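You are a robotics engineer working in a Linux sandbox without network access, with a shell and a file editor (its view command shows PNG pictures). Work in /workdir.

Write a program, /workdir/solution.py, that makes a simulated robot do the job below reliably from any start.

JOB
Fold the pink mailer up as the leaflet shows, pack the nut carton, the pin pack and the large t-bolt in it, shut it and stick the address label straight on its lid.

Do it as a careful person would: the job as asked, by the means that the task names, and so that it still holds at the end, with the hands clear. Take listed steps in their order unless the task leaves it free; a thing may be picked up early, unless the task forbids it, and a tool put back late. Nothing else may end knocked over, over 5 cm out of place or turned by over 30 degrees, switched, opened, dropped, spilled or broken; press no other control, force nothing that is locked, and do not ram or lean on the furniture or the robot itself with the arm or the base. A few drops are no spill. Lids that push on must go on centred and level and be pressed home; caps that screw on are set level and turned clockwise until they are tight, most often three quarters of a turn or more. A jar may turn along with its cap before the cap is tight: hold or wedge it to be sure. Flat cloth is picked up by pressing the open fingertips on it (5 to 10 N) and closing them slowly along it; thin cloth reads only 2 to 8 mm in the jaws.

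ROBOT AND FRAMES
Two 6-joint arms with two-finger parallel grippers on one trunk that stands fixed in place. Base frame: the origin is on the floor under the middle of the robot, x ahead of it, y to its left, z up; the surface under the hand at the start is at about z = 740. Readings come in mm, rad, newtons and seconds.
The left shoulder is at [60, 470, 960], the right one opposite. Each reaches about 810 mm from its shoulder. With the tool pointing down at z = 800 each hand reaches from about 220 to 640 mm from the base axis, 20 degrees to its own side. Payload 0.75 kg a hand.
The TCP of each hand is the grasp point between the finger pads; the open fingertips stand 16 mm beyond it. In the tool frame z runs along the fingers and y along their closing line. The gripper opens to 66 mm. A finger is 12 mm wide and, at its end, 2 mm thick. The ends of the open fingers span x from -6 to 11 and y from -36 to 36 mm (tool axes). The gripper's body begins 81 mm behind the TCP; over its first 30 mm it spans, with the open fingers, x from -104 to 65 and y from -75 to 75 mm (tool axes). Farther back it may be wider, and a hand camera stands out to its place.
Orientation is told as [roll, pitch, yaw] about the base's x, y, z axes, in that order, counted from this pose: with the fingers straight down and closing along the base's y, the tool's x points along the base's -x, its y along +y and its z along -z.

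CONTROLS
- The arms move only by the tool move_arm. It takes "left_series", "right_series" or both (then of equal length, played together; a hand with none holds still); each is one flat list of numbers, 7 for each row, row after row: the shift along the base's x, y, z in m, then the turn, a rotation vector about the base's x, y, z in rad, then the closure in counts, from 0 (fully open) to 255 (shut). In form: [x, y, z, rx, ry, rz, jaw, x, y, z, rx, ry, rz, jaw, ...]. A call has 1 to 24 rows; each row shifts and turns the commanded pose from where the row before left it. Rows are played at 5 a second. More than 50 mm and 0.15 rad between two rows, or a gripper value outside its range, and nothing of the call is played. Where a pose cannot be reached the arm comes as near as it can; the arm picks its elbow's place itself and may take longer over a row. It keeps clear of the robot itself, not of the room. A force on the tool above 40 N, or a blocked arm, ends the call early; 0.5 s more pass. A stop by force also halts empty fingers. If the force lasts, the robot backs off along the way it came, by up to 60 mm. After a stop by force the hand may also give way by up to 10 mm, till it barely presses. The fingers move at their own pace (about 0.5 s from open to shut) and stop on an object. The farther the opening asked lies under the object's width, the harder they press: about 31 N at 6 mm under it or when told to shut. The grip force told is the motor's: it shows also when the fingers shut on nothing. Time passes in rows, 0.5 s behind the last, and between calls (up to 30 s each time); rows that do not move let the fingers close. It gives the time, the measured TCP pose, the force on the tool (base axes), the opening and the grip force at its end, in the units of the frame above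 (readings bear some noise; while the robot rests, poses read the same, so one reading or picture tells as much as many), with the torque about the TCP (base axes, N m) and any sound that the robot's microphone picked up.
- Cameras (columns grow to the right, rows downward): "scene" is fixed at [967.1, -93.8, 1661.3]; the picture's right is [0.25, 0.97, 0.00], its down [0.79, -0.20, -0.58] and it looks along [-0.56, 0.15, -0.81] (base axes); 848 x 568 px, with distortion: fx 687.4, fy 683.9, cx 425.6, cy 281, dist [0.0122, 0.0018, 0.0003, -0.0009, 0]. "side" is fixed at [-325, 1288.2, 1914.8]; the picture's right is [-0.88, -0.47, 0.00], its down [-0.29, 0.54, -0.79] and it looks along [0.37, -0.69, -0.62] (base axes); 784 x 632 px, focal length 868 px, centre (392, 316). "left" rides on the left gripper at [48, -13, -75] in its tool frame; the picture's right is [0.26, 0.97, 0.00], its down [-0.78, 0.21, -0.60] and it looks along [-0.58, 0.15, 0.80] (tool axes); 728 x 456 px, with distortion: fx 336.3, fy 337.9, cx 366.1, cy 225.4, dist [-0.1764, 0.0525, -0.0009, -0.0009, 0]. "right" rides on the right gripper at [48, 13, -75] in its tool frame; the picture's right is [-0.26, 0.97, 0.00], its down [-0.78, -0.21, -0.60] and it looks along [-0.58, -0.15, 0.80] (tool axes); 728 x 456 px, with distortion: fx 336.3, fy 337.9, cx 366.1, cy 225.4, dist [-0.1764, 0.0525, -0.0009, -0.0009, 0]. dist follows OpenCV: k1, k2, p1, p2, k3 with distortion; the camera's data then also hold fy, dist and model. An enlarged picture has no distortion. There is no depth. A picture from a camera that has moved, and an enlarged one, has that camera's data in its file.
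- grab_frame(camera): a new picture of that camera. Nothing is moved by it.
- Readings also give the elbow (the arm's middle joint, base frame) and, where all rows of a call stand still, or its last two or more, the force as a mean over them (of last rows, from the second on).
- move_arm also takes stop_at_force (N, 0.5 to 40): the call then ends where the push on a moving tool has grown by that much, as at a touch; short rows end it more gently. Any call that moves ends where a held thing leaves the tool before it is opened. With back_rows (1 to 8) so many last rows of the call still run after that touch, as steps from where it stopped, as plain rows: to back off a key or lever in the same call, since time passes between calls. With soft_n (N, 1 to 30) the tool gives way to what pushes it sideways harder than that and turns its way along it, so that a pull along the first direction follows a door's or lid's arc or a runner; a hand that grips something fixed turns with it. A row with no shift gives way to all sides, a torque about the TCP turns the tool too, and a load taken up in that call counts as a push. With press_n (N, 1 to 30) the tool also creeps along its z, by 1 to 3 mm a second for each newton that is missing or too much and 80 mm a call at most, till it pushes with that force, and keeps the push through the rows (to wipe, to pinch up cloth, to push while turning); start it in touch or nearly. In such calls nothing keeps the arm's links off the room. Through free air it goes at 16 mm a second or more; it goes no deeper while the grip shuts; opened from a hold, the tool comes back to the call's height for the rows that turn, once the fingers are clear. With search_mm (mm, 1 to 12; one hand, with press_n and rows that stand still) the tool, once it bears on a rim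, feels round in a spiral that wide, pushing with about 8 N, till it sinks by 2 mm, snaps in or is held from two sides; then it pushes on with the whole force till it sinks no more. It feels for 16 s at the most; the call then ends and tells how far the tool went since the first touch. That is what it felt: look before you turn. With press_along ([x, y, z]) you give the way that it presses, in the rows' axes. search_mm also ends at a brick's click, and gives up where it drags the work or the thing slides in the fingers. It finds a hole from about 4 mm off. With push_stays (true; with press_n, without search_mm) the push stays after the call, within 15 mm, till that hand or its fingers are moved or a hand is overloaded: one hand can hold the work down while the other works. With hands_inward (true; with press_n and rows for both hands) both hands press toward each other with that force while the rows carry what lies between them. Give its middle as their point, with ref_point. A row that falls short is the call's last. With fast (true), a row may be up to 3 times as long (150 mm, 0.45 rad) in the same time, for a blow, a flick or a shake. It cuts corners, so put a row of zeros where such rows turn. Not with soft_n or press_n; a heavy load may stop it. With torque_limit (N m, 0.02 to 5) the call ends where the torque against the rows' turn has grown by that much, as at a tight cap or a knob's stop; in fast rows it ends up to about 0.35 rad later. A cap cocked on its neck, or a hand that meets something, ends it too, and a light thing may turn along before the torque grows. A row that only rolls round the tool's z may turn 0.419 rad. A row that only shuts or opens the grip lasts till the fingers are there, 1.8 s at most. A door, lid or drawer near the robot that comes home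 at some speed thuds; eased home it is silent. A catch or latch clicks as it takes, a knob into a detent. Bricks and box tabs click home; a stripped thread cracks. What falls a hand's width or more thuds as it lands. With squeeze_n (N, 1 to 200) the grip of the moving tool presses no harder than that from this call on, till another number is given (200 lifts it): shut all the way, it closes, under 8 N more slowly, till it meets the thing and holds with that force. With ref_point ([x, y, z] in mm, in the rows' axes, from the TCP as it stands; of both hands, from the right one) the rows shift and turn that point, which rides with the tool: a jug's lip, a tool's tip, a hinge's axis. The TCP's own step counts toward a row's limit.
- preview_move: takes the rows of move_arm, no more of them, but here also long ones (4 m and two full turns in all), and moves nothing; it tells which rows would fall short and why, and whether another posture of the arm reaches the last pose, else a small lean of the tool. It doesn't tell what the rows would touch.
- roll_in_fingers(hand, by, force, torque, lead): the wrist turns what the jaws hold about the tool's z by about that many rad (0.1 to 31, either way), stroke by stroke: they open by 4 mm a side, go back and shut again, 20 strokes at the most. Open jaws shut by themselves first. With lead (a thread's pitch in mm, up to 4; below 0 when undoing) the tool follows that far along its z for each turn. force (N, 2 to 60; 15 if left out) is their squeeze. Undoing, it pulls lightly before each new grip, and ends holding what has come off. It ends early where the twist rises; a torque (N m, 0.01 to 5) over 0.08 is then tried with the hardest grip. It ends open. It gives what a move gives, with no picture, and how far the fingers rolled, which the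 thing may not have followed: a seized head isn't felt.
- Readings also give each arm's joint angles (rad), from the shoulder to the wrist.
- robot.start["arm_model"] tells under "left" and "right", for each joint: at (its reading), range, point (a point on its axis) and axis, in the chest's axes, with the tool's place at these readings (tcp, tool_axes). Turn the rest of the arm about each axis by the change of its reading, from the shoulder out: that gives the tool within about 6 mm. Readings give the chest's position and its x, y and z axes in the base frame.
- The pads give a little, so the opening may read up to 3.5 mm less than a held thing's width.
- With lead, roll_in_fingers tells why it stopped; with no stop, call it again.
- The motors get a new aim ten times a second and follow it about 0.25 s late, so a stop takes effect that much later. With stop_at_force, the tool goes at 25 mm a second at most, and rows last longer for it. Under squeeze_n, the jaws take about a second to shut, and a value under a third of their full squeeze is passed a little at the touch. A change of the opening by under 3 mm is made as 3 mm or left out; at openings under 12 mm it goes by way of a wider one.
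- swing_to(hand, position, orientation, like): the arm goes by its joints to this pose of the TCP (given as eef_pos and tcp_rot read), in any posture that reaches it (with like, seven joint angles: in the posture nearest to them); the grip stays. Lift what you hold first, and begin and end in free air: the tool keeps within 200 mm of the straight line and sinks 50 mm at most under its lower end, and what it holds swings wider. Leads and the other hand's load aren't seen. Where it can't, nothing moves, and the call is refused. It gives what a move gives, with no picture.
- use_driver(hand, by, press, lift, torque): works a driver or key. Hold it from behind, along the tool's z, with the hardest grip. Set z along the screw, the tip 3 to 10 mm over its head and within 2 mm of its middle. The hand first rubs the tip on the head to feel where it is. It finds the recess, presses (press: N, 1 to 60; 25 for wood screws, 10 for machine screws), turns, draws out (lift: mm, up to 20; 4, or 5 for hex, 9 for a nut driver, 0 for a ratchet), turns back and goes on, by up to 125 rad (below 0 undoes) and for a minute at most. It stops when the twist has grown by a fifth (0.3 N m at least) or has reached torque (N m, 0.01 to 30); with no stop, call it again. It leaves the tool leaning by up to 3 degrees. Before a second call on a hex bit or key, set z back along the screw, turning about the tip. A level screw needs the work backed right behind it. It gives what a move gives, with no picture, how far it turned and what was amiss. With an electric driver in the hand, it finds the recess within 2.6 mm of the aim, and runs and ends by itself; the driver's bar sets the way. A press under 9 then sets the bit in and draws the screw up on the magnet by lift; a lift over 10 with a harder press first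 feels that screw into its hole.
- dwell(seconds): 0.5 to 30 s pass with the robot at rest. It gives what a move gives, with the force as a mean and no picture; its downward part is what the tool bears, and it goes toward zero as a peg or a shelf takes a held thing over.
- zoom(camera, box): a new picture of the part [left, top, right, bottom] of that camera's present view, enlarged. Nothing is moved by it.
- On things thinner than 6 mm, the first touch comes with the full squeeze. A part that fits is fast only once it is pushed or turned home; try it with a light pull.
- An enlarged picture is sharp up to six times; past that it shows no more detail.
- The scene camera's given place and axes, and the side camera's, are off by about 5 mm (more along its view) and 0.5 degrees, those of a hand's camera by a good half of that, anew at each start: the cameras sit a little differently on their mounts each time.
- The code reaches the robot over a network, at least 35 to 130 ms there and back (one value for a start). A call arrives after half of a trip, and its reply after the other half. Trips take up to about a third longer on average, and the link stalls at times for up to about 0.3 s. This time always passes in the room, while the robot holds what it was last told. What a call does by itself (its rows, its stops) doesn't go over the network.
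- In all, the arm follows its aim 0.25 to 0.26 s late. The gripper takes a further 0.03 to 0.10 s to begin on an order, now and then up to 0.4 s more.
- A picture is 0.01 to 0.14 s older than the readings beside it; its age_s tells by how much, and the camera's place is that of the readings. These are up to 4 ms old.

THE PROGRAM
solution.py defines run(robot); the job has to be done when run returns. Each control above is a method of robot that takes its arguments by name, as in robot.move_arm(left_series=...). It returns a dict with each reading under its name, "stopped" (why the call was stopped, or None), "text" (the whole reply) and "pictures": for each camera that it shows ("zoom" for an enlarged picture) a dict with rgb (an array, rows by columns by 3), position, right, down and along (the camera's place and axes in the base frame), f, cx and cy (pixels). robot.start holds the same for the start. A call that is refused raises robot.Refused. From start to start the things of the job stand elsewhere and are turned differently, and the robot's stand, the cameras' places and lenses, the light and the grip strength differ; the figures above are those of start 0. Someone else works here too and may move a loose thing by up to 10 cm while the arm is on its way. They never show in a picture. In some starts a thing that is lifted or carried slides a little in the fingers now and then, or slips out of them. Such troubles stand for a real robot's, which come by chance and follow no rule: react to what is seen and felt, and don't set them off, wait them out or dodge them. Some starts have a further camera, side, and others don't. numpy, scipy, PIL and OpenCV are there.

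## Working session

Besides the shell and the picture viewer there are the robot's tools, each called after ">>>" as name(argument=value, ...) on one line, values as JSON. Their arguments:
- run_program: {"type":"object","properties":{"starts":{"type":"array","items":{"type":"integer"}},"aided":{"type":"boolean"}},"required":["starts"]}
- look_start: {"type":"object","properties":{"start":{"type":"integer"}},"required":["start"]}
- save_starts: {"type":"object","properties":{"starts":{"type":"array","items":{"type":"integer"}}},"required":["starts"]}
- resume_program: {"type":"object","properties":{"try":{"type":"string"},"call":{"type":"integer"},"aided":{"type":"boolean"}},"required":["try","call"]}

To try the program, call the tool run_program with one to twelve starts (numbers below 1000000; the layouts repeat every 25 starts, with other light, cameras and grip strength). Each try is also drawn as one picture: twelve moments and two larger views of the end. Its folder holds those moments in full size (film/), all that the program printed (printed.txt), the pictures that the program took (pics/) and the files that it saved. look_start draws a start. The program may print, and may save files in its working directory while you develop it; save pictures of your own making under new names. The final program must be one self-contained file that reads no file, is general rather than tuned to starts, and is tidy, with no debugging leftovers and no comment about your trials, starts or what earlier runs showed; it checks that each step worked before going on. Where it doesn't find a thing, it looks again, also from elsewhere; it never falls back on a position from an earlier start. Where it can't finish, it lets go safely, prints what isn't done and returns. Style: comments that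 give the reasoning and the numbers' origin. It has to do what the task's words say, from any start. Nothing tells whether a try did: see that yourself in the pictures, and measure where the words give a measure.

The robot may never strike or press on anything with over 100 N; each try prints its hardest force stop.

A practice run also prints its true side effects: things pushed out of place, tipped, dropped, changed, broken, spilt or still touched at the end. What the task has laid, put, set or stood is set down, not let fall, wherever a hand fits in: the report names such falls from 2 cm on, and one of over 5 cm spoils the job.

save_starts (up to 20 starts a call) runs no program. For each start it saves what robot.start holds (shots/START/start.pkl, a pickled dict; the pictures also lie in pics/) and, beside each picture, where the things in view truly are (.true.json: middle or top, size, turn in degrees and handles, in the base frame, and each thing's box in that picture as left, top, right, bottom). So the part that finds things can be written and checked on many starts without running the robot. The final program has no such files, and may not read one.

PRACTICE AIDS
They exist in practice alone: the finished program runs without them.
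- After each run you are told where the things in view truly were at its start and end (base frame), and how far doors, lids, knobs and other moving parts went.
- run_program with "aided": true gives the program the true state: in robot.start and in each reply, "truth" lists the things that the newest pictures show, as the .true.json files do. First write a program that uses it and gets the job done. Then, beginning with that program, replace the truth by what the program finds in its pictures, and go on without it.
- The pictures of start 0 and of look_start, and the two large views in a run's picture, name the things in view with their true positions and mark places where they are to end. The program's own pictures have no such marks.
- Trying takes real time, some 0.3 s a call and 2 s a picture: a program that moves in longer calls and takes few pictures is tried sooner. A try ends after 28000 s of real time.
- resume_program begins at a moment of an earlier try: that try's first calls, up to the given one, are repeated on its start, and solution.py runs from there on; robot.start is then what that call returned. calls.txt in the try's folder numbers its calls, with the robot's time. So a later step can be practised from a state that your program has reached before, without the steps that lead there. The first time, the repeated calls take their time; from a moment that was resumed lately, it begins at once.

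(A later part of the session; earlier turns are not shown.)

```bash
cd /workdir; cat src/e_things.py src/h_label.py; cat t_lab2.py
```

```text
# ---------------------------------------------------------------------------------------------
# Seeing the other things. Each is a few blocks with a colour, measured on pictures of it. It is
# searched for in a view from above, and then moved till it covers its colours in the pictures.
# ---------------------------------------------------------------------------------------------
def block_corners(low, high):
    return np.array([(x, y, z) for x in (low[0], high[0]) for y in (low[1], high[1]) for z in (low[2], high[2])], float)


class Thing:
    """parts: (colour or None for any, low corner, high corner), from the middle of the thing's foot.
    A later part hides an earlier one."""

    def __init__(self, name, *parts):
        self.name = name
        self.parts = [(colour, block_corners(low, high)) for colour, low, high in parts]
        self.rims = np.vstack([block_rims(low, high, 15) for colour, low, high in parts if colour])
        self.middle = (self.rims.min(0) + self.rims.max(0)) / 2


class Item(Thing):
    """It is gripped `balance` from its middle, where it is `waist` wide, with `squeeze` N, and goes
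    into the box `place` to the left of the middle."""

    def __init__(self, name, waist, balance, squeeze, place, *parts):
        super().__init__(name, *parts)
        self.waist, self.balance, self.squeeze, self.place = waist, balance, squeeze, place


ITEMS = [Item('nut carton', 30, 0, 8, 0, ('blue', (-39, -15, 0), (39, 15, 17)), (None, (-34, -12, 17), (34, 12, 17))),
         Item('pin pack', 20, 3, 8, -43, ('yellow', (-35, -10, 0), (27, 10, 17)), ('grey', (28, -10, 2), (35, 10, 17)),
              (None, (-28, -5, 18), (27, 5, 18))),
         Item('large t-bolt', 16, 9, 25, 42, ('steel', (-45, -7.5, 6), (35, 7.5, 10)), ('steel', (35, -17, 1), (45, 17, 15)))]
BOARD = Thing('board', ('brown', (-60, -95, 0), (60, 95, 12)), (None, (-42, -82, 12), (42, 82, 12)))
# The origin of the feeder lies under the middle of the label's free end.
FEEDER = Thing('label', ('grey', (23, -59, 0), (143, 59, 65)), ('dark', (34, -58, 75), (138, 58, 75)),
               ('white', (0, -30, 75), (80, 30, 75)), (None, (5, -26, 75), (76, 26, 75)))

CELL = 2.5
CELLS = np.stack(np.meshgrid(np.arange(130, 760, CELL), np.arange(-720, 720, CELL), indexing='ij'), -1)


def on_cells(z):
    return np.dstack([CELLS, np.full(CELLS.shape[:2], z)])


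class View:
    """A picture from a hand. For each colour it holds 100 where a pixel has it, -100 where it has not, and
    0 where the fingers are or, if the corners of the box's mouth are given, outside that."""

    def __init__(self, camera, mouth=None):
        self.camera = camera = camera.plain()
        self.scale = camera.focal[0] / (camera.place[2] - TABLE)
        light, magenta, blue = colours(camera.rgb, 1.0).transpose(2, 0, 1)
        free = camera.unhidden()
        if mouth is not None:
            free &= cv2.fillConvexPoly(0 * free, convex(camera.project(mouth)), 1, shift=4)

        def above(values, limit, span):
            return np.clip((values - limit) / span, -1, 1)

        def square(mm):
            return np.ones((int(mm * self.scale) | 1,) * 2, np.uint8)

        # Wood has blue at about -0.48 and grey things within 0.16 of 0. The board is 0.11 more magenta
        # than the table, and it and the feeder are 0.5 to 1.1 darker than the brightest thing nearby.
        plain = np.minimum(above(-magenta, -0.22, 0.08), above(magenta, -0.27, 0.08))
        grey = np.minimum(plain, above(-np.abs(blue - 0.04), -0.28, 0.1))
        wood = np.minimum(plain, above(-blue, 0.24, 0.1))
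        shade = cv2.dilate(light, square(90)) - light
        table = np.median(np.append(magenta[(wood > 0.5) & (shade < 0.3) & (free > 0)], -0.08))
        brown = above((magenta - table) / 0.11 + shade / 0.8, 1.1, 0.4)
        # The white panel on the carton, inside its blue rim, must not pass for steel.
        carton = above(blue, 0.28, 0.12)
        steel = np.minimum(grey, above(light, 3.9, 0.3))
        if mouth is not None:
            # In the box steel mirrors the pink walls, but it is paler than they are.
            card = np.median(np.append(magenta[(magenta > 0.2) & (free > 0)], 0.37))
            steel = np.minimum(above(card - cv2.blur(magenta, square(4).shape), 0.09, 0.05), above(magenta, -0.2, 0.08))
        steel = np.minimum(steel, -cv2.morphologyEx(carton, cv2.MORPH_CLOSE, square(30)))
        self.colours = {name: (100 * free * values).astype(np.int8) for name, values in dict(
            blue=carton, yellow=above(-magenta, 0.27, 0.08), grey=grey,
            steel=steel, brown=np.minimum(wood, brown), wood=wood,
            white=np.minimum(grey, above(-shade, -0.42, 0.2)), dark=np.minimum(grey, above(shade, 0.42, 0.2))).items()}

    def from_above(self, colour, z):
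        return np.nan_to_num(sample(self.colours[colour] / np.float32(100), self.camera.project(on_cells(z))))

    def match(self, thing, frame):
        """Square millimetres of the thing that have its colours less those that have not, and all of them."""
        parts = [self.camera.project(frame(corners)) for _, corners in thing.parts]
        low = np.floor(np.vstack(parts).min(0)).clip(-400, 1200).astype(int)
        high = np.ceil(np.vstack(parts).max(0)).clip(-400, 1200).astype(int) + 1
        mask = np.zeros((high - low)[::-1], np.uint8)
        for i, pixels in enumerate(parts):
            cv2.fillConvexPoly(mask, convex(pixels - low), i + 1, shift=4)
        (x0, y0), (x1, y1) = (np.clip(corner, 0, self.camera.rgb.shape[1::-1]) for corner in (low, high))
        shown, total = mask[y0 - low[1]:y1 - low[1], x0 - low[0]:x1 - low[0]], vec(0, 0)
        for i, (colour, _) in enumerate(thing.parts):
            if colour:
                total[1] += (mask == i + 1).sum()
                if x1 > x0 and y1 > y0:
                    total[0] += self.colours[colour][y0:y1, x0:x1][shown == i + 1].sum() / 100
        return total / self.scale ** 2


def mosaic(views, colour, z):
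    layers = [view.from_above(colour, z) for view in views]
    return np.sum(layers, 0) / np.abs(layers).sum(0).clip(1)


def search(thing, views, level, allowed):
    """The best place for a thing among the allowed cells. Its colour counts against it in a rim round
    it, so that large things of the same colour do not pass for it."""
    reach = int(np.linalg.norm(thing.rims[:, :2], axis=1).max() / CELL) + 7
    masks = np.zeros((2 * reach + 1,) * 2, np.uint8)
    for i, (_, corners) in enumerate(thing.parts):
        cv2.fillConvexPoly(masks, convex(corners[:, 1::-1] / CELL + reach), i + 1, shift=4)
    rim = cv2.dilate(masks, np.ones((13, 13))).astype(bool) & ~cv2.dilate(masks, np.ones((5, 5))).astype(bool)
    patterns = {}
    for i, (colour, _) in enumerate(thing.parts):
        if colour:
            patterns[colour] = patterns.get(colour, 0) + np.float32(masks == i + 1)
    patterns[thing.parts[0][0]] -= np.float32(0.7 * rim * sum(p.sum() for p in patterns.values()) / rim.sum())
    maps = {colour: mosaic(views, colour, level + 1.7 * thing.middle[2]) for colour in patterns}
    best = -np.inf, None
    for yaw in range(0, 360, 10):
        spin = cv2.getRotationMatrix2D((reach, reach), yaw, 1)
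        score = sum(cv2.filter2D(maps[colour], -1, cv2.warpAffine(pattern, spin, masks.shape), borderType=cv2.BORDER_CONSTANT)
                    for colour, pattern in patterns.items())
        cell = np.unravel_index(np.where(allowed, score, -np.inf).argmax(), score.shape)
        if score[cell] > best[0]:
            best = score[cell], Frame(*CELLS[cell], rad(yaw), level)
    return best[1]


def refine(thing, views, frame):
    """The thing's frame near a guess, and the share of it that has its colours in the best picture."""
    def varied(x):
        return Frame(*(frame.origin[:2] + x[:2]), frame.yaw + x[2] / 50, frame.origin[2])

    views = [view for view in views if view.camera.shows(frame(thing.rims)).any()]
    if not views:
        return frame, 0.0
    for step in (4, 1.5):
        frame = varied(climb(lambda x: sum(view.match(thing, varied(x))[0] for view in views), 3, step, 0.2))
    return frame, max(hit / (area + 1) for hit, area in (view.match(thing, frame) for view in views))


def cell_of(points):
    return (points[:, :2] - CELLS[0, 0]) / CELL


def footprint(points):
    cells = np.zeros(CELLS.shape[:2], np.uint8)
    return cv2.fillConvexPoly(cells, convex(cell_of(points)[:, ::-1]), 1, shift=4)


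def table_top(views):
    """The cells of the table, as far as the pictures show it. Thin strips of its colour are other things."""
    bare = cv2.morphologyEx(np.uint8(mosaic(views, 'wood', TABLE) > 0.3), cv2.MORPH_OPEN, np.ones((13, 13)))
    _, parts, sizes, _ = cv2.connectedComponentsWithStats(cv2.dilate(bare, np.ones((5, 5))))
    large = (sizes[:, cv2.CC_STAT_AREA] > 0.1 * bare.sum())[parts] & (bare > 0)
    return footprint(CELLS[large]) if large.any() else bare


def find_clutter(views, known):
    """The cells beyond the work where no picture shows bare table, save for the known things: the leaflet."""
    wood = np.array([view.from_above('wood', TABLE) for view in views])
    bare = cv2.morphologyEx(np.uint8(wood.max(0) > 0.5), cv2.MORPH_OPEN, np.ones((5, 5)))
    taken = (wood.min(0) < -0.5) & (bare == 0) & (CELLS[..., 0] > 480) & (np.abs(CELLS[..., 1]) < 370)
    for points in known:
        taken &= footprint(points) == 0
    return cv2.morphologyEx(np.uint8(taken), cv2.MORPH_OPEN, np.ones((11, 11)))


class Room:
    """All that the hands and the mailer have to keep clear of. frames tells where the things stand."""

    def __init__(self, frames, clutter=np.zeros(CELLS.shape[:2], np.uint8), table=np.uint8(CELLS[..., 0] > 170)):
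        self.frames, self.clutter, self.table = frames, clutter, table
        self.edge, end = CELLS[table > 0, 0].min(), CELLS[table > 0, 1].max()
        solids = [frame(thing.rims) for thing, frame in frames.items()]
        # The clutter is taken for a wall on its near side, leaning back less than the leaflet does.
        walls = [(CELLS[column.argmax(), 0, 0] + 0.2 * z, y, TABLE + z) for column, y in zip(clutter.T[::8], CELLS[0, ::8, 1])
                 if column.any() for z in range(0, 300, 30)]
        # A stair rail stands some 130 mm beyond the left end of the table.
        walls += [(x, end + 110, TABLE + z) for x in range(280, 620, 35) for z in range(40, 330, 35)]
        self.points = np.vstack([PLATE, walls, *solids])
        low = [footprint(points[points[:, 2] < TABLE + 70]) for points in solids]
        self.gaps = [CELL * cv2.distanceTransform(np.uint8(cells == 0), cv2.DIST_L2, 5).clip(max=999)
                     for cells in (sum(low, 0 * clutter), clutter)]

    def having(self, thing, frame):
        return Room({**self.frames, thing: frame}, self.clutter, self.table)

    def without(self, *things):
        return Room({thing: frame for thing, frame in self.frames.items() if thing not in things}, self.clutter, self.table)

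    def gap(self, points):
        """How far the points are from the things and the clutter, seen from above."""
        height = points[:, 2:] - TABLE
        return min(gaps[tuple(np.round(cell_of(p)).astype(int).clip(0, np.subtract(gaps.shape, 1)).T)].min()
                   for gaps, p in zip(self.gaps, (points[height[:, 0] < 85], points - height * (0.2, 0, 0))))


# ---------------------------------------------------------------------------------------------
# The label. Its frame lies at the middle of the free end, with x toward the feeder.
# ---------------------------------------------------------------------------------------------
LABEL_LENGTH, LABEL_LEVEL, GRIP_DEPTH = 80.0, 815.0, 10.0
LABEL = Thing('stuck label', ('grey', (0, -30, 0), (LABEL_LENGTH, 30, 0)))
LABEL_RIM = Thing('label', *[(colour, *(corners[[0, -1]] * (1, 1, 0))) for colour, corners in FEEDER.parts[2:]])


def label_axes(frame, pitch, swing):
    return axes_across(frame.way(np.sin(pitch), 0, np.cos(pitch)), *swing)


def lower_finger_way(frame, pitch, swing, x, z, opening, order=None):
    """The waypoint that has the tip of the finger under the label at x and z of the frame."""
    axes = label_axes(frame, pitch, swing)
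    return Way(frame(x, 0, z) + swing[1] * axes[:, 1] * opening / 2, axes, jaw_for(opening if order is None else order))


def taking_ways(label, pitch, swing):
    """The lower finger lifts the free end till it lies along the finger; then the upper one closes."""
    into, across = vec(np.cos(pitch), -np.sin(pitch)), vec(np.sin(pitch), np.cos(pitch))

    def way(edge, opening=50):
        return lower_finger_way(label, pitch, swing, *(edge + GRIP_DEPTH * into), opening)

    arc = [20 * vec(1 - np.cos(a), np.sin(a)) for a in np.linspace(0, 0.8 * pitch, 6)]
    come = [way(vec(-10, 50)), way(vec(-10, 0)), way(-3 * across)]
    close = [way(arc[-1], opening) for opening in (36, 22, 10, 0)] + [Way(jaw=SHUT)] * 5
    peel = [way(arc[-1] + by, 0) for by in ((5, 12), (18, 38), (30, 62), (26, 105))]
    return come, [way(edge) for edge in arc], close, peel


def label_place(mailer, du=0.0, dv=0.0):
    """Where the label is to lie on the lid: 22 mm right of the middle, as the leaflet shows."""
    return Frame(*mailer.frame(du - LABEL_LENGTH / 2, dv - 22, 0)[:2], mailer.frame.yaw, TABLE + BOX_TOP)


def label_on_lid(rig, mailer):
    """The frame of the label as the hands see it on the lid from their lookouts, or None."""
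    place, views = label_place(mailer), []
    for hand in SIDE:
        go_home(rig, hand, mailer.cloud())
        if rig.real:
            views.append(view_from(rig, hand, around(place(LABEL.rims), 40)))
    seen, share = refine(LABEL, views, place)
    return seen if share > 0.3 and np.linalg.norm(seen.origin - place.origin) < 35 else None


def laying_ways(place, last, swing):
    """The far end of the label is set on the lid and the rest rolled down from there, the hand ending
    at the pitch `last`. The opened fingers then draw back from under the near end."""
    def way(slope, tilt, clear=0.0, opening=0, back=0.0):
        chord = (LABEL_LENGTH - GRIP_DEPTH) * (1 - 0.07 * (tilt - slope) ** 2 * min(slope / 0.35, 1))
        return lower_finger_way(place, tilt, swing, LABEL_LENGTH - chord * np.cos(slope) - back, chord * np.sin(slope) + clear, opening)

    start = max(last, 0.9)
    come = [way(start + 0.05, start, clear) for clear in (50, 6)]
    lay = [way(s, np.interp(s, (0.3, start), (last, start))) for s in np.linspace(start + 0.05, 0.07, 12)]
    leave = [way(0.07, last, 0, opening) for opening in (4, 8, 12, 16, 16, 16)]
    return come, lay, leave + [way(0.07, last, clear, 16, back) for back, clear in ((6, 0), (14, 1), (22, 5), (24, 20))]


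def stick_label(rig, mailer):
    hand, card, place = 'right', mailer.cloud(), label_place(mailer)
    if label_on_lid(rig, mailer):
        return
    feeder = locate(rig, mailer, FEEDER, hand) if rig.real else rig.room.frames[FEEDER]

    def taking(option):
        come, lift, close, peel = taking_ways(Frame(*feeder.origin[:2], feeder.yaw, LABEL_LEVEL), *option)
        return [come[0], come[1], lift[-1], close[3], peel[-1]]

    def laying(option):
        come, lay, leave = laying_ways(place, *option)
        return [come[0], *lay[::4], lay[-1], leave[-2], backed_off(leave[-1], 30)]

    def lay_plan(take):
        options = [(abs(last - 0.7), (last, take.option[1])) for last in np.arange(0.6, 1.3, 0.1)]
        return Stroke(rig, hand, options, laying).best(limit=rig.limit)

    room = rig.room
    try:
        # The fingers come close to the feeder's front, so there only its top counts.
        rig.room = room.having(FEEDER, Frame(*feeder(16, 0, 0)[:2], feeder.yaw, TABLE - 14))
        takes = [take for flip in (1, -1) for take in Stroke(
            rig, hand, [(2 * (pitch - 0.7) + cost, (pitch, swing)) for pitch in np.arange(0.7, 1.41, 0.1)
                        for cost, swing in swings(0.6) if swing[1] == flip], taking, card).best(count=4)]
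    finally:
        rig.room = room
    plans = [(take, lay) for take in takes for lay in lay_plan(take)]
    if not plans:
        raise Trouble('the hands cannot get at the label')
    take, lay = min(plans, key=lambda both: both[0].cost + both[1].cost)
    rig.cost = max(rig.cost, lay.cost)
    go_home(rig, 'left', card)
    travel(rig, hand, take.poses[0].q, take.poses[0].way.jaw, card)
    come, lift, close, peel = taking_ways(Frame(*feeder.origin[:2], feeder.yaw, LABEL_LEVEL), *take.option)
    rig.move({hand: come[1]}, step=12, squeeze_n=12)
    rig.settle([hand], 1.2, 2)
    rig.move({hand: come[2:] + lift}, step=4)
    rig.move({hand: close}, step=4)
    aside = feeder.way(0, 1, 0) @ (rig[hand].pose()[0] - rig[hand].goal.tip)
    rig.move({hand: peel}, step=6, free=False)
    rig[hand].load = np.array([(x, 0, z) for x in (-30, 0, 30) for z in (0, 35, 70)], float)
    # Trailing its aim, the hand lays the label 5 mm short and 2 mm to the right.
    come, down, leave = laying_ways(label_place(mailer, 5, 2 + aside), *lay.option)
    travel(rig, hand, lay.poses[0].q, card=card)
    rig.move({hand: come[1]}, step=12)
    rig.settle([hand], 1.2, 2)
    rig.move({hand: down}, step=5)
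    rig[hand].load = NO_LOAD
    rig.move({hand: leave}, step=4)
    rig.move({hand: backed_off(leave[-1], 30)})
    rig.check(label_on_lid(rig, mailer), 'the label is not on the lid')


def press_label(rig, mailer):
    """Dabs the label down all over, from the end that was laid first."""
    place = label_on_lid(rig, mailer) or label_place(mailer)
    spots = [place(x, y * (-1) ** i, -2) for i, x in enumerate((70, 50, 30, 10)) for y in (-19, 0, 19)]

    def ways(option):
        swing, yaw = option
        return [finger_way(point, axes_across(place.way(np.cos(yaw), np.sin(yaw), 0), *swing), 0, 0) for point in spots]

    def stroke(option):
        way = ways(option)
        return [backed_off(way[0], 40), way[2], way[-1], backed_off(way[-1], 40)]

    hand, plan = best_hand(rig, SIDE, [(cost, (swing, yaw)) for cost, swing in swings(0.6) for yaw in (0, 0.8, 1.6, 2.4)],
                           stroke, (), 'label')
    go_home(rig, other_hand(hand), mailer.cloud())
    travel(rig, hand, plan.poses[0].q, SHUT, mailer.cloud())
    for way in ways(plan.option):
        rig.move({hand: [backed_off(way, 10), way, *[Way(push=-7 * UP)] * 3, Way(), backed_off(way, 10)]}, step=8, free=False)
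    rig.move({hand: plan.poses[-1].way})
from st import *
import re
def cam_of(tr,idx,rig,hand='right'):
    f=f'/workdir/runs/{tr}/pics/{idx}_{hand}'; j=json.load(open(f+'.json')); j['rgb']=cv2.imread(f+'.png')[...,::-1].copy(); told=Camera(j); return told,j
if __name__=='__main__':
  for tr,call in (('059_start1',792),('059_start9',822),('059_start11',638)):
    print(tr,[f.split('/')[-1] for f in sorted(glob.glob(f'/workdir/runs/{tr}/pics/*_right.png'),key=lambda f:int(f.split('/')[-1].split('_')[0]))[-8:]], sorted(pickle.load(open(f'/workdir/runs/{tr}/states.pkl','rb')))[-4:])
  print(json.load(open(glob.glob('/workdir/runs/059_start9/pics/000_right.json')[0])))
```

```bash
cd /workdir; cat src/e_view.py src/i_main.py
```

```text
# ---------------------------------------------------------------------------------------------
# Looking round.
# ---------------------------------------------------------------------------------------------
def arm_axes(hand, point, lean, swing=0.0, roll=0.0):
    """Tool axes told from the upright plane through the shoulder and a point."""
    d = point - shoulder(hand)
    return about_z(np.arctan2(d[1], d[0])) @ about_x(swing) @ about_y(-lean) @ DOWN_TOOL @ about_z(roll)


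def reach_toward(arm, tip, axes):
    """Joint angles for a pose, or for the nearest one on the way to the middle of the arm's reach."""
    middle = shoulder(arm.hand) + vec(270, -170 * SIDE[arm.hand], 30)
    for share in np.arange(0, 1.01, 0.04):
        q = arm.joints_for(tip + share * (middle - tip), axes)
        if is_easy(q):
            return q
    raise Trouble(f'the {arm.hand} hand does not get near {np.round(tip)}')


def set_lookouts(rig, frame):
    """Each hand waits 235 mm to its side of the mailer, where its camera sees it between the open fingers."""
    for hand, s in SIDE.items():
        tip = vec(np.clip(frame.origin[0] - 30, 290, 360), frame.origin[1] + 235 * s, 950)
        yaw = np.clip(np.arctan2(235, frame.origin[0] + 10 - tip[0]), 1.35, 1.6)
        rig[hand].lookout = reach_toward(rig[hand], tip, about_z(-yaw * s) @ about_y(-0.42) @ DOWN_TOOL)


def look_down(rig, hand, point, distance, card=()):
    """Sets a hand's camera so that it has the point in the upper part of its picture, clear of the fingers."""
    def stroke(option):
        axes = arm_axes(hand, point, *option)
        return [Way(point - axes @ (vec(42, 0, -91) + distance * vec(-0.24, 0, 0.97)), axes, OPEN)]

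    options = [(2 * (lean + 0.1) ** 2 + 2 * swing ** 2 + 0.3 * roll ** 2, (lean, swing, roll))
               for lean in np.arange(-0.2, 0.9, 0.15) for swing in (-0.3, 0, 0.3) for roll in (-0.7, 0, 0.7)]
    go_home(rig, other_hand(hand), card)
    plans = Stroke(rig, hand, options, stroke, card).best([posed_now(rig[other_hand(hand)])], 1, 6)
    for plan in plans:
        insist(rig, hand, lambda: travel(rig, hand, plan.poses[0].q, OPEN, card))
    return bool(plans)


# Tip (u, v, height) over the blank, then lean, swing and roll, for the left hand; mirrored for the right.
CALIBRATION_POSES = [((-40, 130, 230), 0.1, 0, -0.6), ((-60, 110, 150), 0.45, 0.3, -0.9), ((-40, 40, 140), 0.35, -0.3, 0),
                     ((60, 100, 130), 0.1, 0.25, 0.7), ((20, 190, 130), 0.55, -0.1, 0.2), ((-30, 120, 210), -0.1, -0.2, -0.3)]


def view_from(rig, hand, points=None):
    return View(rig.look(hand) if points is None else rig.look_at(hand, points))


def around(points, margin):
    return block_rims(points.min(0) - (margin, margin, 0), points.max(0) + (margin, margin, 0), 30)


def find_blank(rig):
    """The rough frame of the flat blank, seen with the hands at several places if need be."""
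    for y in (0, -120, 120):
        set_lookouts(rig, Frame(360, y, 0))
        for hand in sorted(SIDE, key=lambda h: -rig[h].tcp[1] * SIDE[h]):
            go_home(rig, hand)
        blank, share = rough_blank([rig.look(name) for name in ('scene', *SIDE)])
        if share > 0.6:
            return blank
    raise Trouble('the mailer is not to be seen')


def calibrate(rig):
    """Finds the blank, and fits the errors of both arms to pictures of it. Gives the mailer and the views."""
    for _ in range(3):
        blank, taken = find_blank(rig), []
        set_lookouts(rig, blank)
        go_home(rig, 'right')
        for hand, s in SIDE.items():
            arm = rig[hand]
            for pose in CALIBRATION_POSES + [None]:
                q = arm.lookout
                if pose:
                    (u, v, z), lean, swing, roll = pose
                    tip = blank(u, v * s, z)
                    tip[0] = max(tip[0], 260)
                    q = reach_toward(arm, tip, arm_axes(hand, tip, lean, swing * s, roll * s))
                insist(rig, hand, lambda: travel(rig, hand, q, OPEN))
                told = Camera(rig.robot.grab_frame(camera=hand)['pictures'][hand])
                found = camera_from_blank(told, blank)
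                if found:
                    taken.append((hand, (arm.q, arm.tcp, arm.tcp_axes), told, *found))
        if min(sum(each[0] == hand for each in taken) for hand in SIDE) < 5:
            continue
        blank, misfit = fit_arms(rig, taken, blank)
        for arm in rig.arms.values():
            arm.goal = Way(*arm.pose(), OPEN)
        # Pictures that do not agree mean that the blank was moved between them.
        if np.percentile(misfit, 80) < 12:
            set_lookouts(rig, blank)
            return Mailer(blank), [View(rig[hand].true_camera(told, state)) for hand, state, told, *_ in taken]
    raise Trouble('the pictures of the mailer do not agree')


def insist(rig, hand, move):
    """Makes a move through free air, and makes it again from higher up if it is stopped."""
    for _ in range(3 * rig.real):
        try:
            return move()
        except Trouble as trouble:
            print(trouble)
            withdraw(rig, [hand])
    move()


def survey(rig, mailer, loose, hands=SIDE, twice=True):
    """Takes the hands to their lookouts and gives the mailer as they see it; see fit_mailer."""
    for attempt, wanted in enumerate((0.75, 0.7, 0.65, 0.55, 0.45)):
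        for hand in hands:
            insist(rig, hand, lambda: go_home(rig, hand, mailer.cloud()))
        if not rig.real:
            return mailer
        states = [mailer] + [mailer.bent({name: a}) for name, angles in loose.items() for a in angles]
        points = around(np.vstack([state.point(*each) for state in states for each in zip(PANELS, CORNERS)]), 15 + 100 * attempt)
        cameras = [rig.look_at(hand, points) for hand in hands]
        if len(hands) == 1 and twice:
            # One view leaves the distance in doubt, so the hand goes round to the front for a second.
            hand, spin = hands[0], about_z(0.75 * SIDE[hands[0]])
            tip, axes = rig[hand].pose(rig[hand].lookout)
            tip = mailer.frame.origin + spin @ (tip - mailer.frame.origin) + 30 * UP
            travel(rig, hand, reach_toward(rig[hand], np.maximum(tip, (215, -999, 0)), spin @ axes), card=mailer.cloud())
            cameras.append(rig.look_at(hand, points))
        seen, sights = fit_mailer(cameras, mailer, loose, lost=attempt > 0)
        shift, mailer = np.linalg.norm(seen.frame.origin - mailer.frame.origin), seen
        # A mailer that has shifted far may be cut off in the enlarged pictures, so they are taken again.
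        shares = [sight.share(seen) for sight in sights]
        if shift < 20 and np.mean(shares) > wanted and min(shares) > wanted - 0.2:
            return seen
        set_lookouts(rig, seen.frame)
    raise Trouble('the mailer does not look as it should')


# Places that the cameras are aimed at to search the table, each hand's own side first.
SEARCH_AIMS = [(350, 290), (620, 130), (260, 250), (480, 330), (330, 30)]


def support(rig, mailer, point):
    """The level on which an item at this point lies."""
    board = rig.room.frames.get(BOARD)
    if board and (np.abs(board.local(point)[:2]) < (60, 95)).all():
        return TABLE + 12
    return TABLE + CARD * in_box(mailer, point)


def in_box(mailer, point):
    return (np.abs(mailer.frame.local(point)[:2]) < (50, 78)).all()


def stands_alone(thing, views, frame):
    """Tells whether a thing's colours end where the thing does, as those of a rail or the floor do not."""
    size = np.ptp(thing.rims, axis=0)[:2] + 4
    beside = [Frame(*frame(*by * size, 0)[:2], frame.yaw, frame.origin[2]) for by in ((1, 0), (-1, 0), (0, 1), (0, -1))]
    here, *others = (sum(view.match(thing, each)[0] for view in views) for each in (frame, *beside))
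    return sorted(others)[-2] < 0.3 * here


def spot(rig, mailer, thing, views, near=None):
    """The frame of a thing on the table, within 150 mm of `near` if that is given, or None."""
    allowed = (np.abs(CELLS[..., 0] - 410) < 230) & (cv2.dilate(rig.room.table, np.ones((21, 21))) > 0) & (rig.room.gaps[1] > 25)
    if near:
        allowed &= np.linalg.norm(CELLS - near(thing.middle)[:2], axis=2) < 150
    frame = search(thing, views, near.origin[2] if near else TABLE, allowed)
    if thing in ITEMS:
        frame.origin[2] = support(rig, mailer, frame.origin)
    frame, share = refine(thing, views, frame)
    return frame if share > (0.4 if near else 0.25) and stands_alone(thing, views, frame) else None


def spot_in_box(rig, mailer, item):
    """The frame of an item in the box, or None. Only what is seen through the box's mouth counts."""
    mouth, floor = (mailer.frame(block_corners((-u, -v, z), (u, v, z))) for u, v, z in ((52, 80, 58), (42, 70, 0)))
    for hand in SIDE:
        if look_down(rig, hand, mailer.frame(0, item.place / 2, 0), 270, mailer.cloud()):
            views = [View(rig.look_at(hand, np.vstack([mouth, floor])), mouth)]
            frame, share = refine(item, views, search(item, views, TABLE + CARD, footprint(floor) > 0))
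            if share > 0.2 and in_box(mailer, frame.origin):
                return frame


def locate(rig, mailer, thing, hand, views=None):
    """Looks closely at a thing where it was last seen. If it is not there, both hands search the table
    for it; their pictures are added to `views`."""
    card, views = mailer.cloud(), [] if views is None else views

    def confirm(guess):
        for each in (hand, other_hand(hand)) if guess else ():
            if look_down(rig, each, guess(thing.middle), 330 if thing is FEEDER else 420, card):
                return spot(rig, mailer, thing, [view_from(rig, each, around(guess(thing.rims), 45))], guess)

    def looks():
        last = rig.room.frames.get(thing)
        if last and not in_box(mailer, last.origin):
            yield confirm(last)
        if thing in ITEMS:
            yield spot_in_box(rig, mailer, thing)
        for each, (x, y) in ((each, aim) for each in (hand, other_hand(hand)) for aim in SEARCH_AIMS):
            if look_down(rig, each, vec(x, y * SIDE[each] - 90 * (each == 'right'), TABLE), 460, card):
                views.append(view_from(rig, each))
                yield confirm(spot(rig, mailer, thing, views[-1:]))
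        # An item that was felt in the fingers down to the box's floor, and is nowhere else, is in the box.
        if last and in_box(mailer, last.origin):
            yield last

    for frame in filter(None, looks()):
        rig.room = rig.room.having(thing, frame)
        return frame
    raise Trouble(f'the {thing.name} is not to be seen')


def look_round(rig, mailer, views):
    """Finds the board with its items, the label's feeder, the leaflet and the extent of the table."""
    for hand, things in (('left', [BOARD, *ITEMS]), ('right', [FEEDER])):
        locate(rig, mailer, things[0], hand, views)
        view = view_from(rig, hand, around(rig.room.frames[things[0]](things[0].rims), 45))
        views.append(view_from(rig, hand))
        for item in things[1:]:
            frame = spot(rig, mailer, item, [view], rig.room.frames[BOARD])
            rig.room = rig.room.having(item, frame) if frame else rig.room
        if look_down(rig, hand, vec(650, -75 + 125 * SIDE[hand], TABLE), 460):
            views.append(view_from(rig, hand))
        go_home(rig, hand)
    known = [mailer.point(*each) for each in zip(PANELS, CORNERS)]
    things = [frame(thing.rims) for thing, frame in rig.room.frames.items()]
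    table = footprint(np.vstack([on_cells(TABLE)[table_top(views) > 0], *known, *things]))
    known += [frame(around(thing.rims, 35)) for thing, frame in rig.room.frames.items()]
    rig.room = Room(rig.room.frames, find_clutter(views, known), table)


# ---------------------------------------------------------------------------------------------
# Sliding the mailer to where the hands have room for their work.
# ---------------------------------------------------------------------------------------------
def part_way(start, end, share):
    return Frame(*(start.origin + share * (end.origin - start.origin))[:2], start.yaw + share * wrap(end.yaw - start.yaw))


def distance(a, b):
    """How far the outer parts of the mailer move between two frames."""
    return np.linalg.norm(a.origin - b.origin) + 130 * abs(wrap(a.yaw - b.yaw))


def carried(way, start, end, jaw=None, push=(0, 0, 0)):
    return Way(end(start.local(way.tip)), end.axes @ start.axes.T @ way.axes, jaw, push)


def slide(rig, mailer, goal):
    """Two hands slide the flat card or the shut box by pressing on it, as fingers cling to it better
    than the table does (0.4 of the load). One hand takes the open box by a side wall."""
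    start, shut = mailer.frame, mailer.angles['lid'] > 80
    pinched = mailer.is_boxed() and not shut
    spots = on_own_side((5, 115), (-25, 120), (20, 60), *([(165, 55), (80, 55)] if mailer.angles['back'] < 3 else []))
    press = Press(mailer, on_own_side((0, 66), (25, 66), (-25, 66)), 8, BOX_TOP) if shut else Press(mailer, spots, 10)
    holds = {hand: wall_pinch(mailer, hand) if pinched else press for hand in SIDE}

    def ways(hand, option):
        way = holds[hand].stroke(hand, option)
        return way + [carried(w, start, goal, w.jaw) for w in (way[-1], way[0])]

    strokes = {hand: Stroke(rig, hand, hold.options(hand), functools.partial(ways, hand), mailer.cloud(hold.touched))
               for hand, hold in holds.items()}
    if pinched:
        grips = dict(sorted(((hand, plan) for hand in SIDE for plan in strokes[hand].best()), key=lambda each: each[1].cost)[:1])
    else:
        grips = dict(zip(SIDE, best_pair(rig, [strokes['left']], strokes, 'mailer')[1:]))
    rig.check(grips, 'the hands cannot get at the box')
    paths = {}
    for hand, plan in grips.items():
        way = plan.poses[-3].way
        travel(rig, hand, plan.poses[0].q, way.jaw, mailer.cloud())
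        holds[hand].take(rig, hand, way)
        push = (0, 0, 0) if pinched else press.force * (0.4 * unit(carried(way, start, goal).tip - way.tip + 1e-6) - UP)
        paths[hand] = [carried(way, start, part_way(start, goal, share), None, push) for share in np.linspace(0, 1, 7)]
    rig.move(paths, step=7, free=False, rest=2)
    for hand in grips:
        holds[hand].release(rig, hand)
    set_lookouts(rig, goal)


def route(rig, mailer, goal):
    """Frames by way of which the mailer gets to the goal without meeting anything, or None."""
    start = mailer.frame
    rims = np.vstack([start.local(mailer.point(name, RIMS[name])) for name in PANELS])
    least = min(rig.room.gap(start(rims)) - 2, 6)
    x, _, z = goal(rims).T
    # The base has to stay on the table, and what stands up has to stay clear of the robot's plate.
    if rig.room.gap(goal(rims)) < 10 or x[:len(RIMS['base'])].min() < rig.room.edge or x[z > TABLE + 20].min(initial=999) < 195:
        return None
    (x0, y0), (x1, y1) = start.origin[:2], goal.origin[:2]
    for corners in ([], [(x0, y0, goal.yaw)], [(x1, y1, start.yaw)], [(x0, y1, goal.yaw)], [(x1, y0, start.yaw)]):
        frames = [start, *(Frame(*corner) for corner in corners), goal]
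        if all(rig.room.gap(part_way(a, b, share)(rims)) >= least for a, b in zip(frames, frames[1:]) for share in np.linspace(0, 1, 9)):
            return frames[1:]


def slide_to(rig, mailer, goal):
    for frame in route(rig, mailer, goal):
        for _ in range(6):
            left = distance(mailer.frame, frame)
            if left < 9:
                break
            end = part_way(mailer.frame, frame, 1 / np.ceil(left / 110))
            slide(rig, mailer, end)
            mailer = survey(rig, Mailer(end, mailer.angles), {})
    return mailer


# ---------------------------------------------------------------------------------------------
# The job.
# ---------------------------------------------------------------------------------------------
class Step:
    """acts: the ways to do it, as functions of the rig and the mailer. It is done when the panel of
    its name stands at `least` degrees or more; `usual` are the angles that it should leave, and
    `loose` the ranges of those that are measured after it."""

    def __init__(self, what, acts, panel=None, least=None, usual=(), loose=(), blame=()):
        self.what, self.acts, self.panel, self.least = what, acts, panel, least
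        self.usual, self.loose, self.blame = dict(usual), dict(loose), dict(blame)
        self.attempts, self.finished, self.bearable = 0, False, FAIR

    def done(self, mailer):
        return mailer.angles[self.panel] >= self.least if self.panel else self.finished


def bend(what, panel, least, usual, *acts, loose=(), blame=()):
    return Step(f'{what} the {panel}', acts, panel, least, {panel: usual}, {panel: (-9, min(usual + 30, 111)), **dict(loose)}, blame)


def on(side, act):
    return lambda rig, m: act(rig, side, m)


def by_either_hand(act):
    return [on(hand, act) for hand in SIDE]


def creasing_steps():
    def lift(name, least, usual, *how):
        return bend('lift', name, least, usual, lambda rig, m: pinch_lift(rig, m, name, *how))

    steps = [lift(side + ' inner', 12, 20, 56.8, (0,), 5.5, 45, 10) for side in SIDE]
    steps += [lift('front', 6.5, 10, 58.3, (-40, 40, -65, 65), 3.5, 35, 11),
              bend('fold', 'front', 85, 88, fold_front, loose={side + ' front ear': (-30, 12) for side in SIDE})]
    for side in SIDE:
        steps += [lift(side + ' back ear', 8, 15, 49, (0,), 8, 35, 9), bend('fold', side + ' back ear', 80, 92, on(side, fold_back_ear))]
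    return steps + [bend('raise', 'back', 36, 45, *by_either_hand(raise_back))]


def forming_steps():
    steps = [bend('fold', side + ' front ear', 80, 92, on(side, fold_front_ear), loose={'front': (66, 99)}) for side in SIDE]
    return steps + [Step('form the box', by_either_hand(form_box), usual={**finished_side('left'), **finished_side('right')},
                         loose={'lid': (-12, 12)})]


def packing_steps():
    return [Step(f'pack the {item.name}', [lambda rig, m, item=item: pack(rig, m, item)]) for item in ITEMS]


def shutting_steps():
    def flap(hand):
        return lambda rig, m: fold_on_lid(rig, hand, m, 'flap', [(215.5, v * SIDE[hand]) for v in (30, 45)], 40,
                                          LidPinch(m, other_hand(hand)), 115, 2)

    def wing(hand):
        return lambda rig, m: fold_on_lid(rig, hand, m, hand + ' wing', [(u, 77.5 * SIDE[hand]) for u in (149, 156)], 36,
                                          wall_pinch(m, other_hand(hand)), 175, 3.5)

    upright = {'lid': (-12, 24)}
    return [bend('fold', 'flap', 45, 63, *map(flap, SIDE), loose=upright),
            bend('fold', 'left wing', 85, 98, wing('left'), loose=upright),
            bend('fold', 'right wing', 85, 98, wing('right'), loose={**upright, 'left wing': (60, 111)}),
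            bend('lower', 'lid', 28, 42, lower_lid, blame={side + ' wing': 80 for side in SIDE}),
            Step('shut the lid', [shut_lid], 'lid', 86, {'lid': 90, 'flap': 90}, {'lid': (30, 96), 'flap': (48, 99)}),
            Step('stick the label on', [stick_label]), Step('press the label down', [press_label])]


def rehearse(rig, mailer, step, limit=HOPELESS):
    """The cost of the cheapest way to do a step, and that way."""
    best = np.inf, None
    for act in step.acts:
        rehearsal = Rehearsal(rig, mailer.frame, min(limit, best[0]))
        try:
            act(rehearsal, mailer)
            best = rehearsal.cost, act
        except Trouble:
            pass
    return best


def best_place(rig, mailer, steps):
    """Where the most of the steps can be done one after the other at a fair cost, or else the first best."""
    def worth(frame):
        state, total = Mailer(frame, mailer.angles), 0.0
        for step in steps:
            cost = rehearse(rig, state, step, FAIR if total else HOPELESS)[0]
            if cost > FAIR:
                return total or -cost
            total, state = total + 10 - cost ** 2 / 2, state.bent(step.usual)
        return total

    # On a bare table the arms work best at these places: near and askew on the flat blank, then square and farther out.
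    usual = Frame(340, 0, -0.25) if mailer.angles['back'] < 30 else Frame(385, -10, 0)

    def promise(frame):
        x, y, _ = frame.origin - usual.origin
        return (x / 45) ** 2 + (y / 60) ** 2 + ((frame.yaw - usual.yaw) / 0.4) ** 2 + distance(frame, mailer.frame) / 200

    frames = [Frame(x, y, rad(yaw)) for x in range(280, 431, 10) for y in range(-200, 101, 10) for yaw in range(-48, 49, 4)]
    # With the lid half down, the hands have nothing to slide the box by.
    if 27 < mailer.angles['lid'] <= 80:
        return mailer.frame
    here = worth(mailer.frame)
    tried = [(here + (4 if here > 0 else 0.5), mailer.frame)]
    for frame in sorted(frames, key=promise):
        best = max(total for total, _ in tried)
        if best > 7.5 * len(steps) or len(tried) > (16 if best > 14 else 30 if best > 0 else 70):
            break
        if all(distance(frame, other) > 20 + len(tried) / 2 for _, other in tried) and route(rig, mailer, frame):
            tried.append((worth(frame), frame))
    return max(tried, key=lambda each: each[0])[1]


def work_through(rig, mailer, steps):
    """Does the first step that is not done, looks at the result, and so on till all are done."""
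    cost = np.inf
    while left := [step for step in steps if not step.done(mailer)]:
        step, usual = left[0], {}
        step.attempts += 1
        if step.attempts > 8:
            raise Trouble(f'could not {step.what}')
        try:
            if cost < np.inf:
                cost, act = rehearse(rig, mailer, step)
            for _ in range(2):
                if cost > step.bearable:
                    step.bearable += 2
                    goal = best_place(rig, mailer, left)
                    mailer = mailer if goal is mailer.frame else slide_to(rig, mailer, goal)
                    cost, act = rehearse(rig, mailer, step)
            rig.check(act, 'there is no room for the hands')
            act(rig, mailer)
            step.finished, usual = True, step.usual
        except Trouble as trouble:
            print(f'{step.what}: {trouble}')
            withdraw(rig)
        mailer = survey(rig, mailer.bent(usual), step.loose)
        if not step.done(mailer):
            mailer = mailer.bent(step.blame)
        for each in steps:
            each.finished = each.done(mailer)
    return mailer


def run(robot):
    rig, stages = Rig(robot), [creasing_steps(), forming_steps(), packing_steps(), shutting_steps()]
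    try:
        mailer, views = calibrate(rig)
        look_round(rig, mailer, views)
        mailer = survey(rig, mailer, {})
        for steps in stages:
            mailer = work_through(rig, mailer, steps)
    except (Trouble, robot.Refused) as trouble:
        print(f'Giving up: {trouble}. Not done:', ', '.join(step.what for steps in stages for step in steps if not step.finished))
        withdraw(rig)
```

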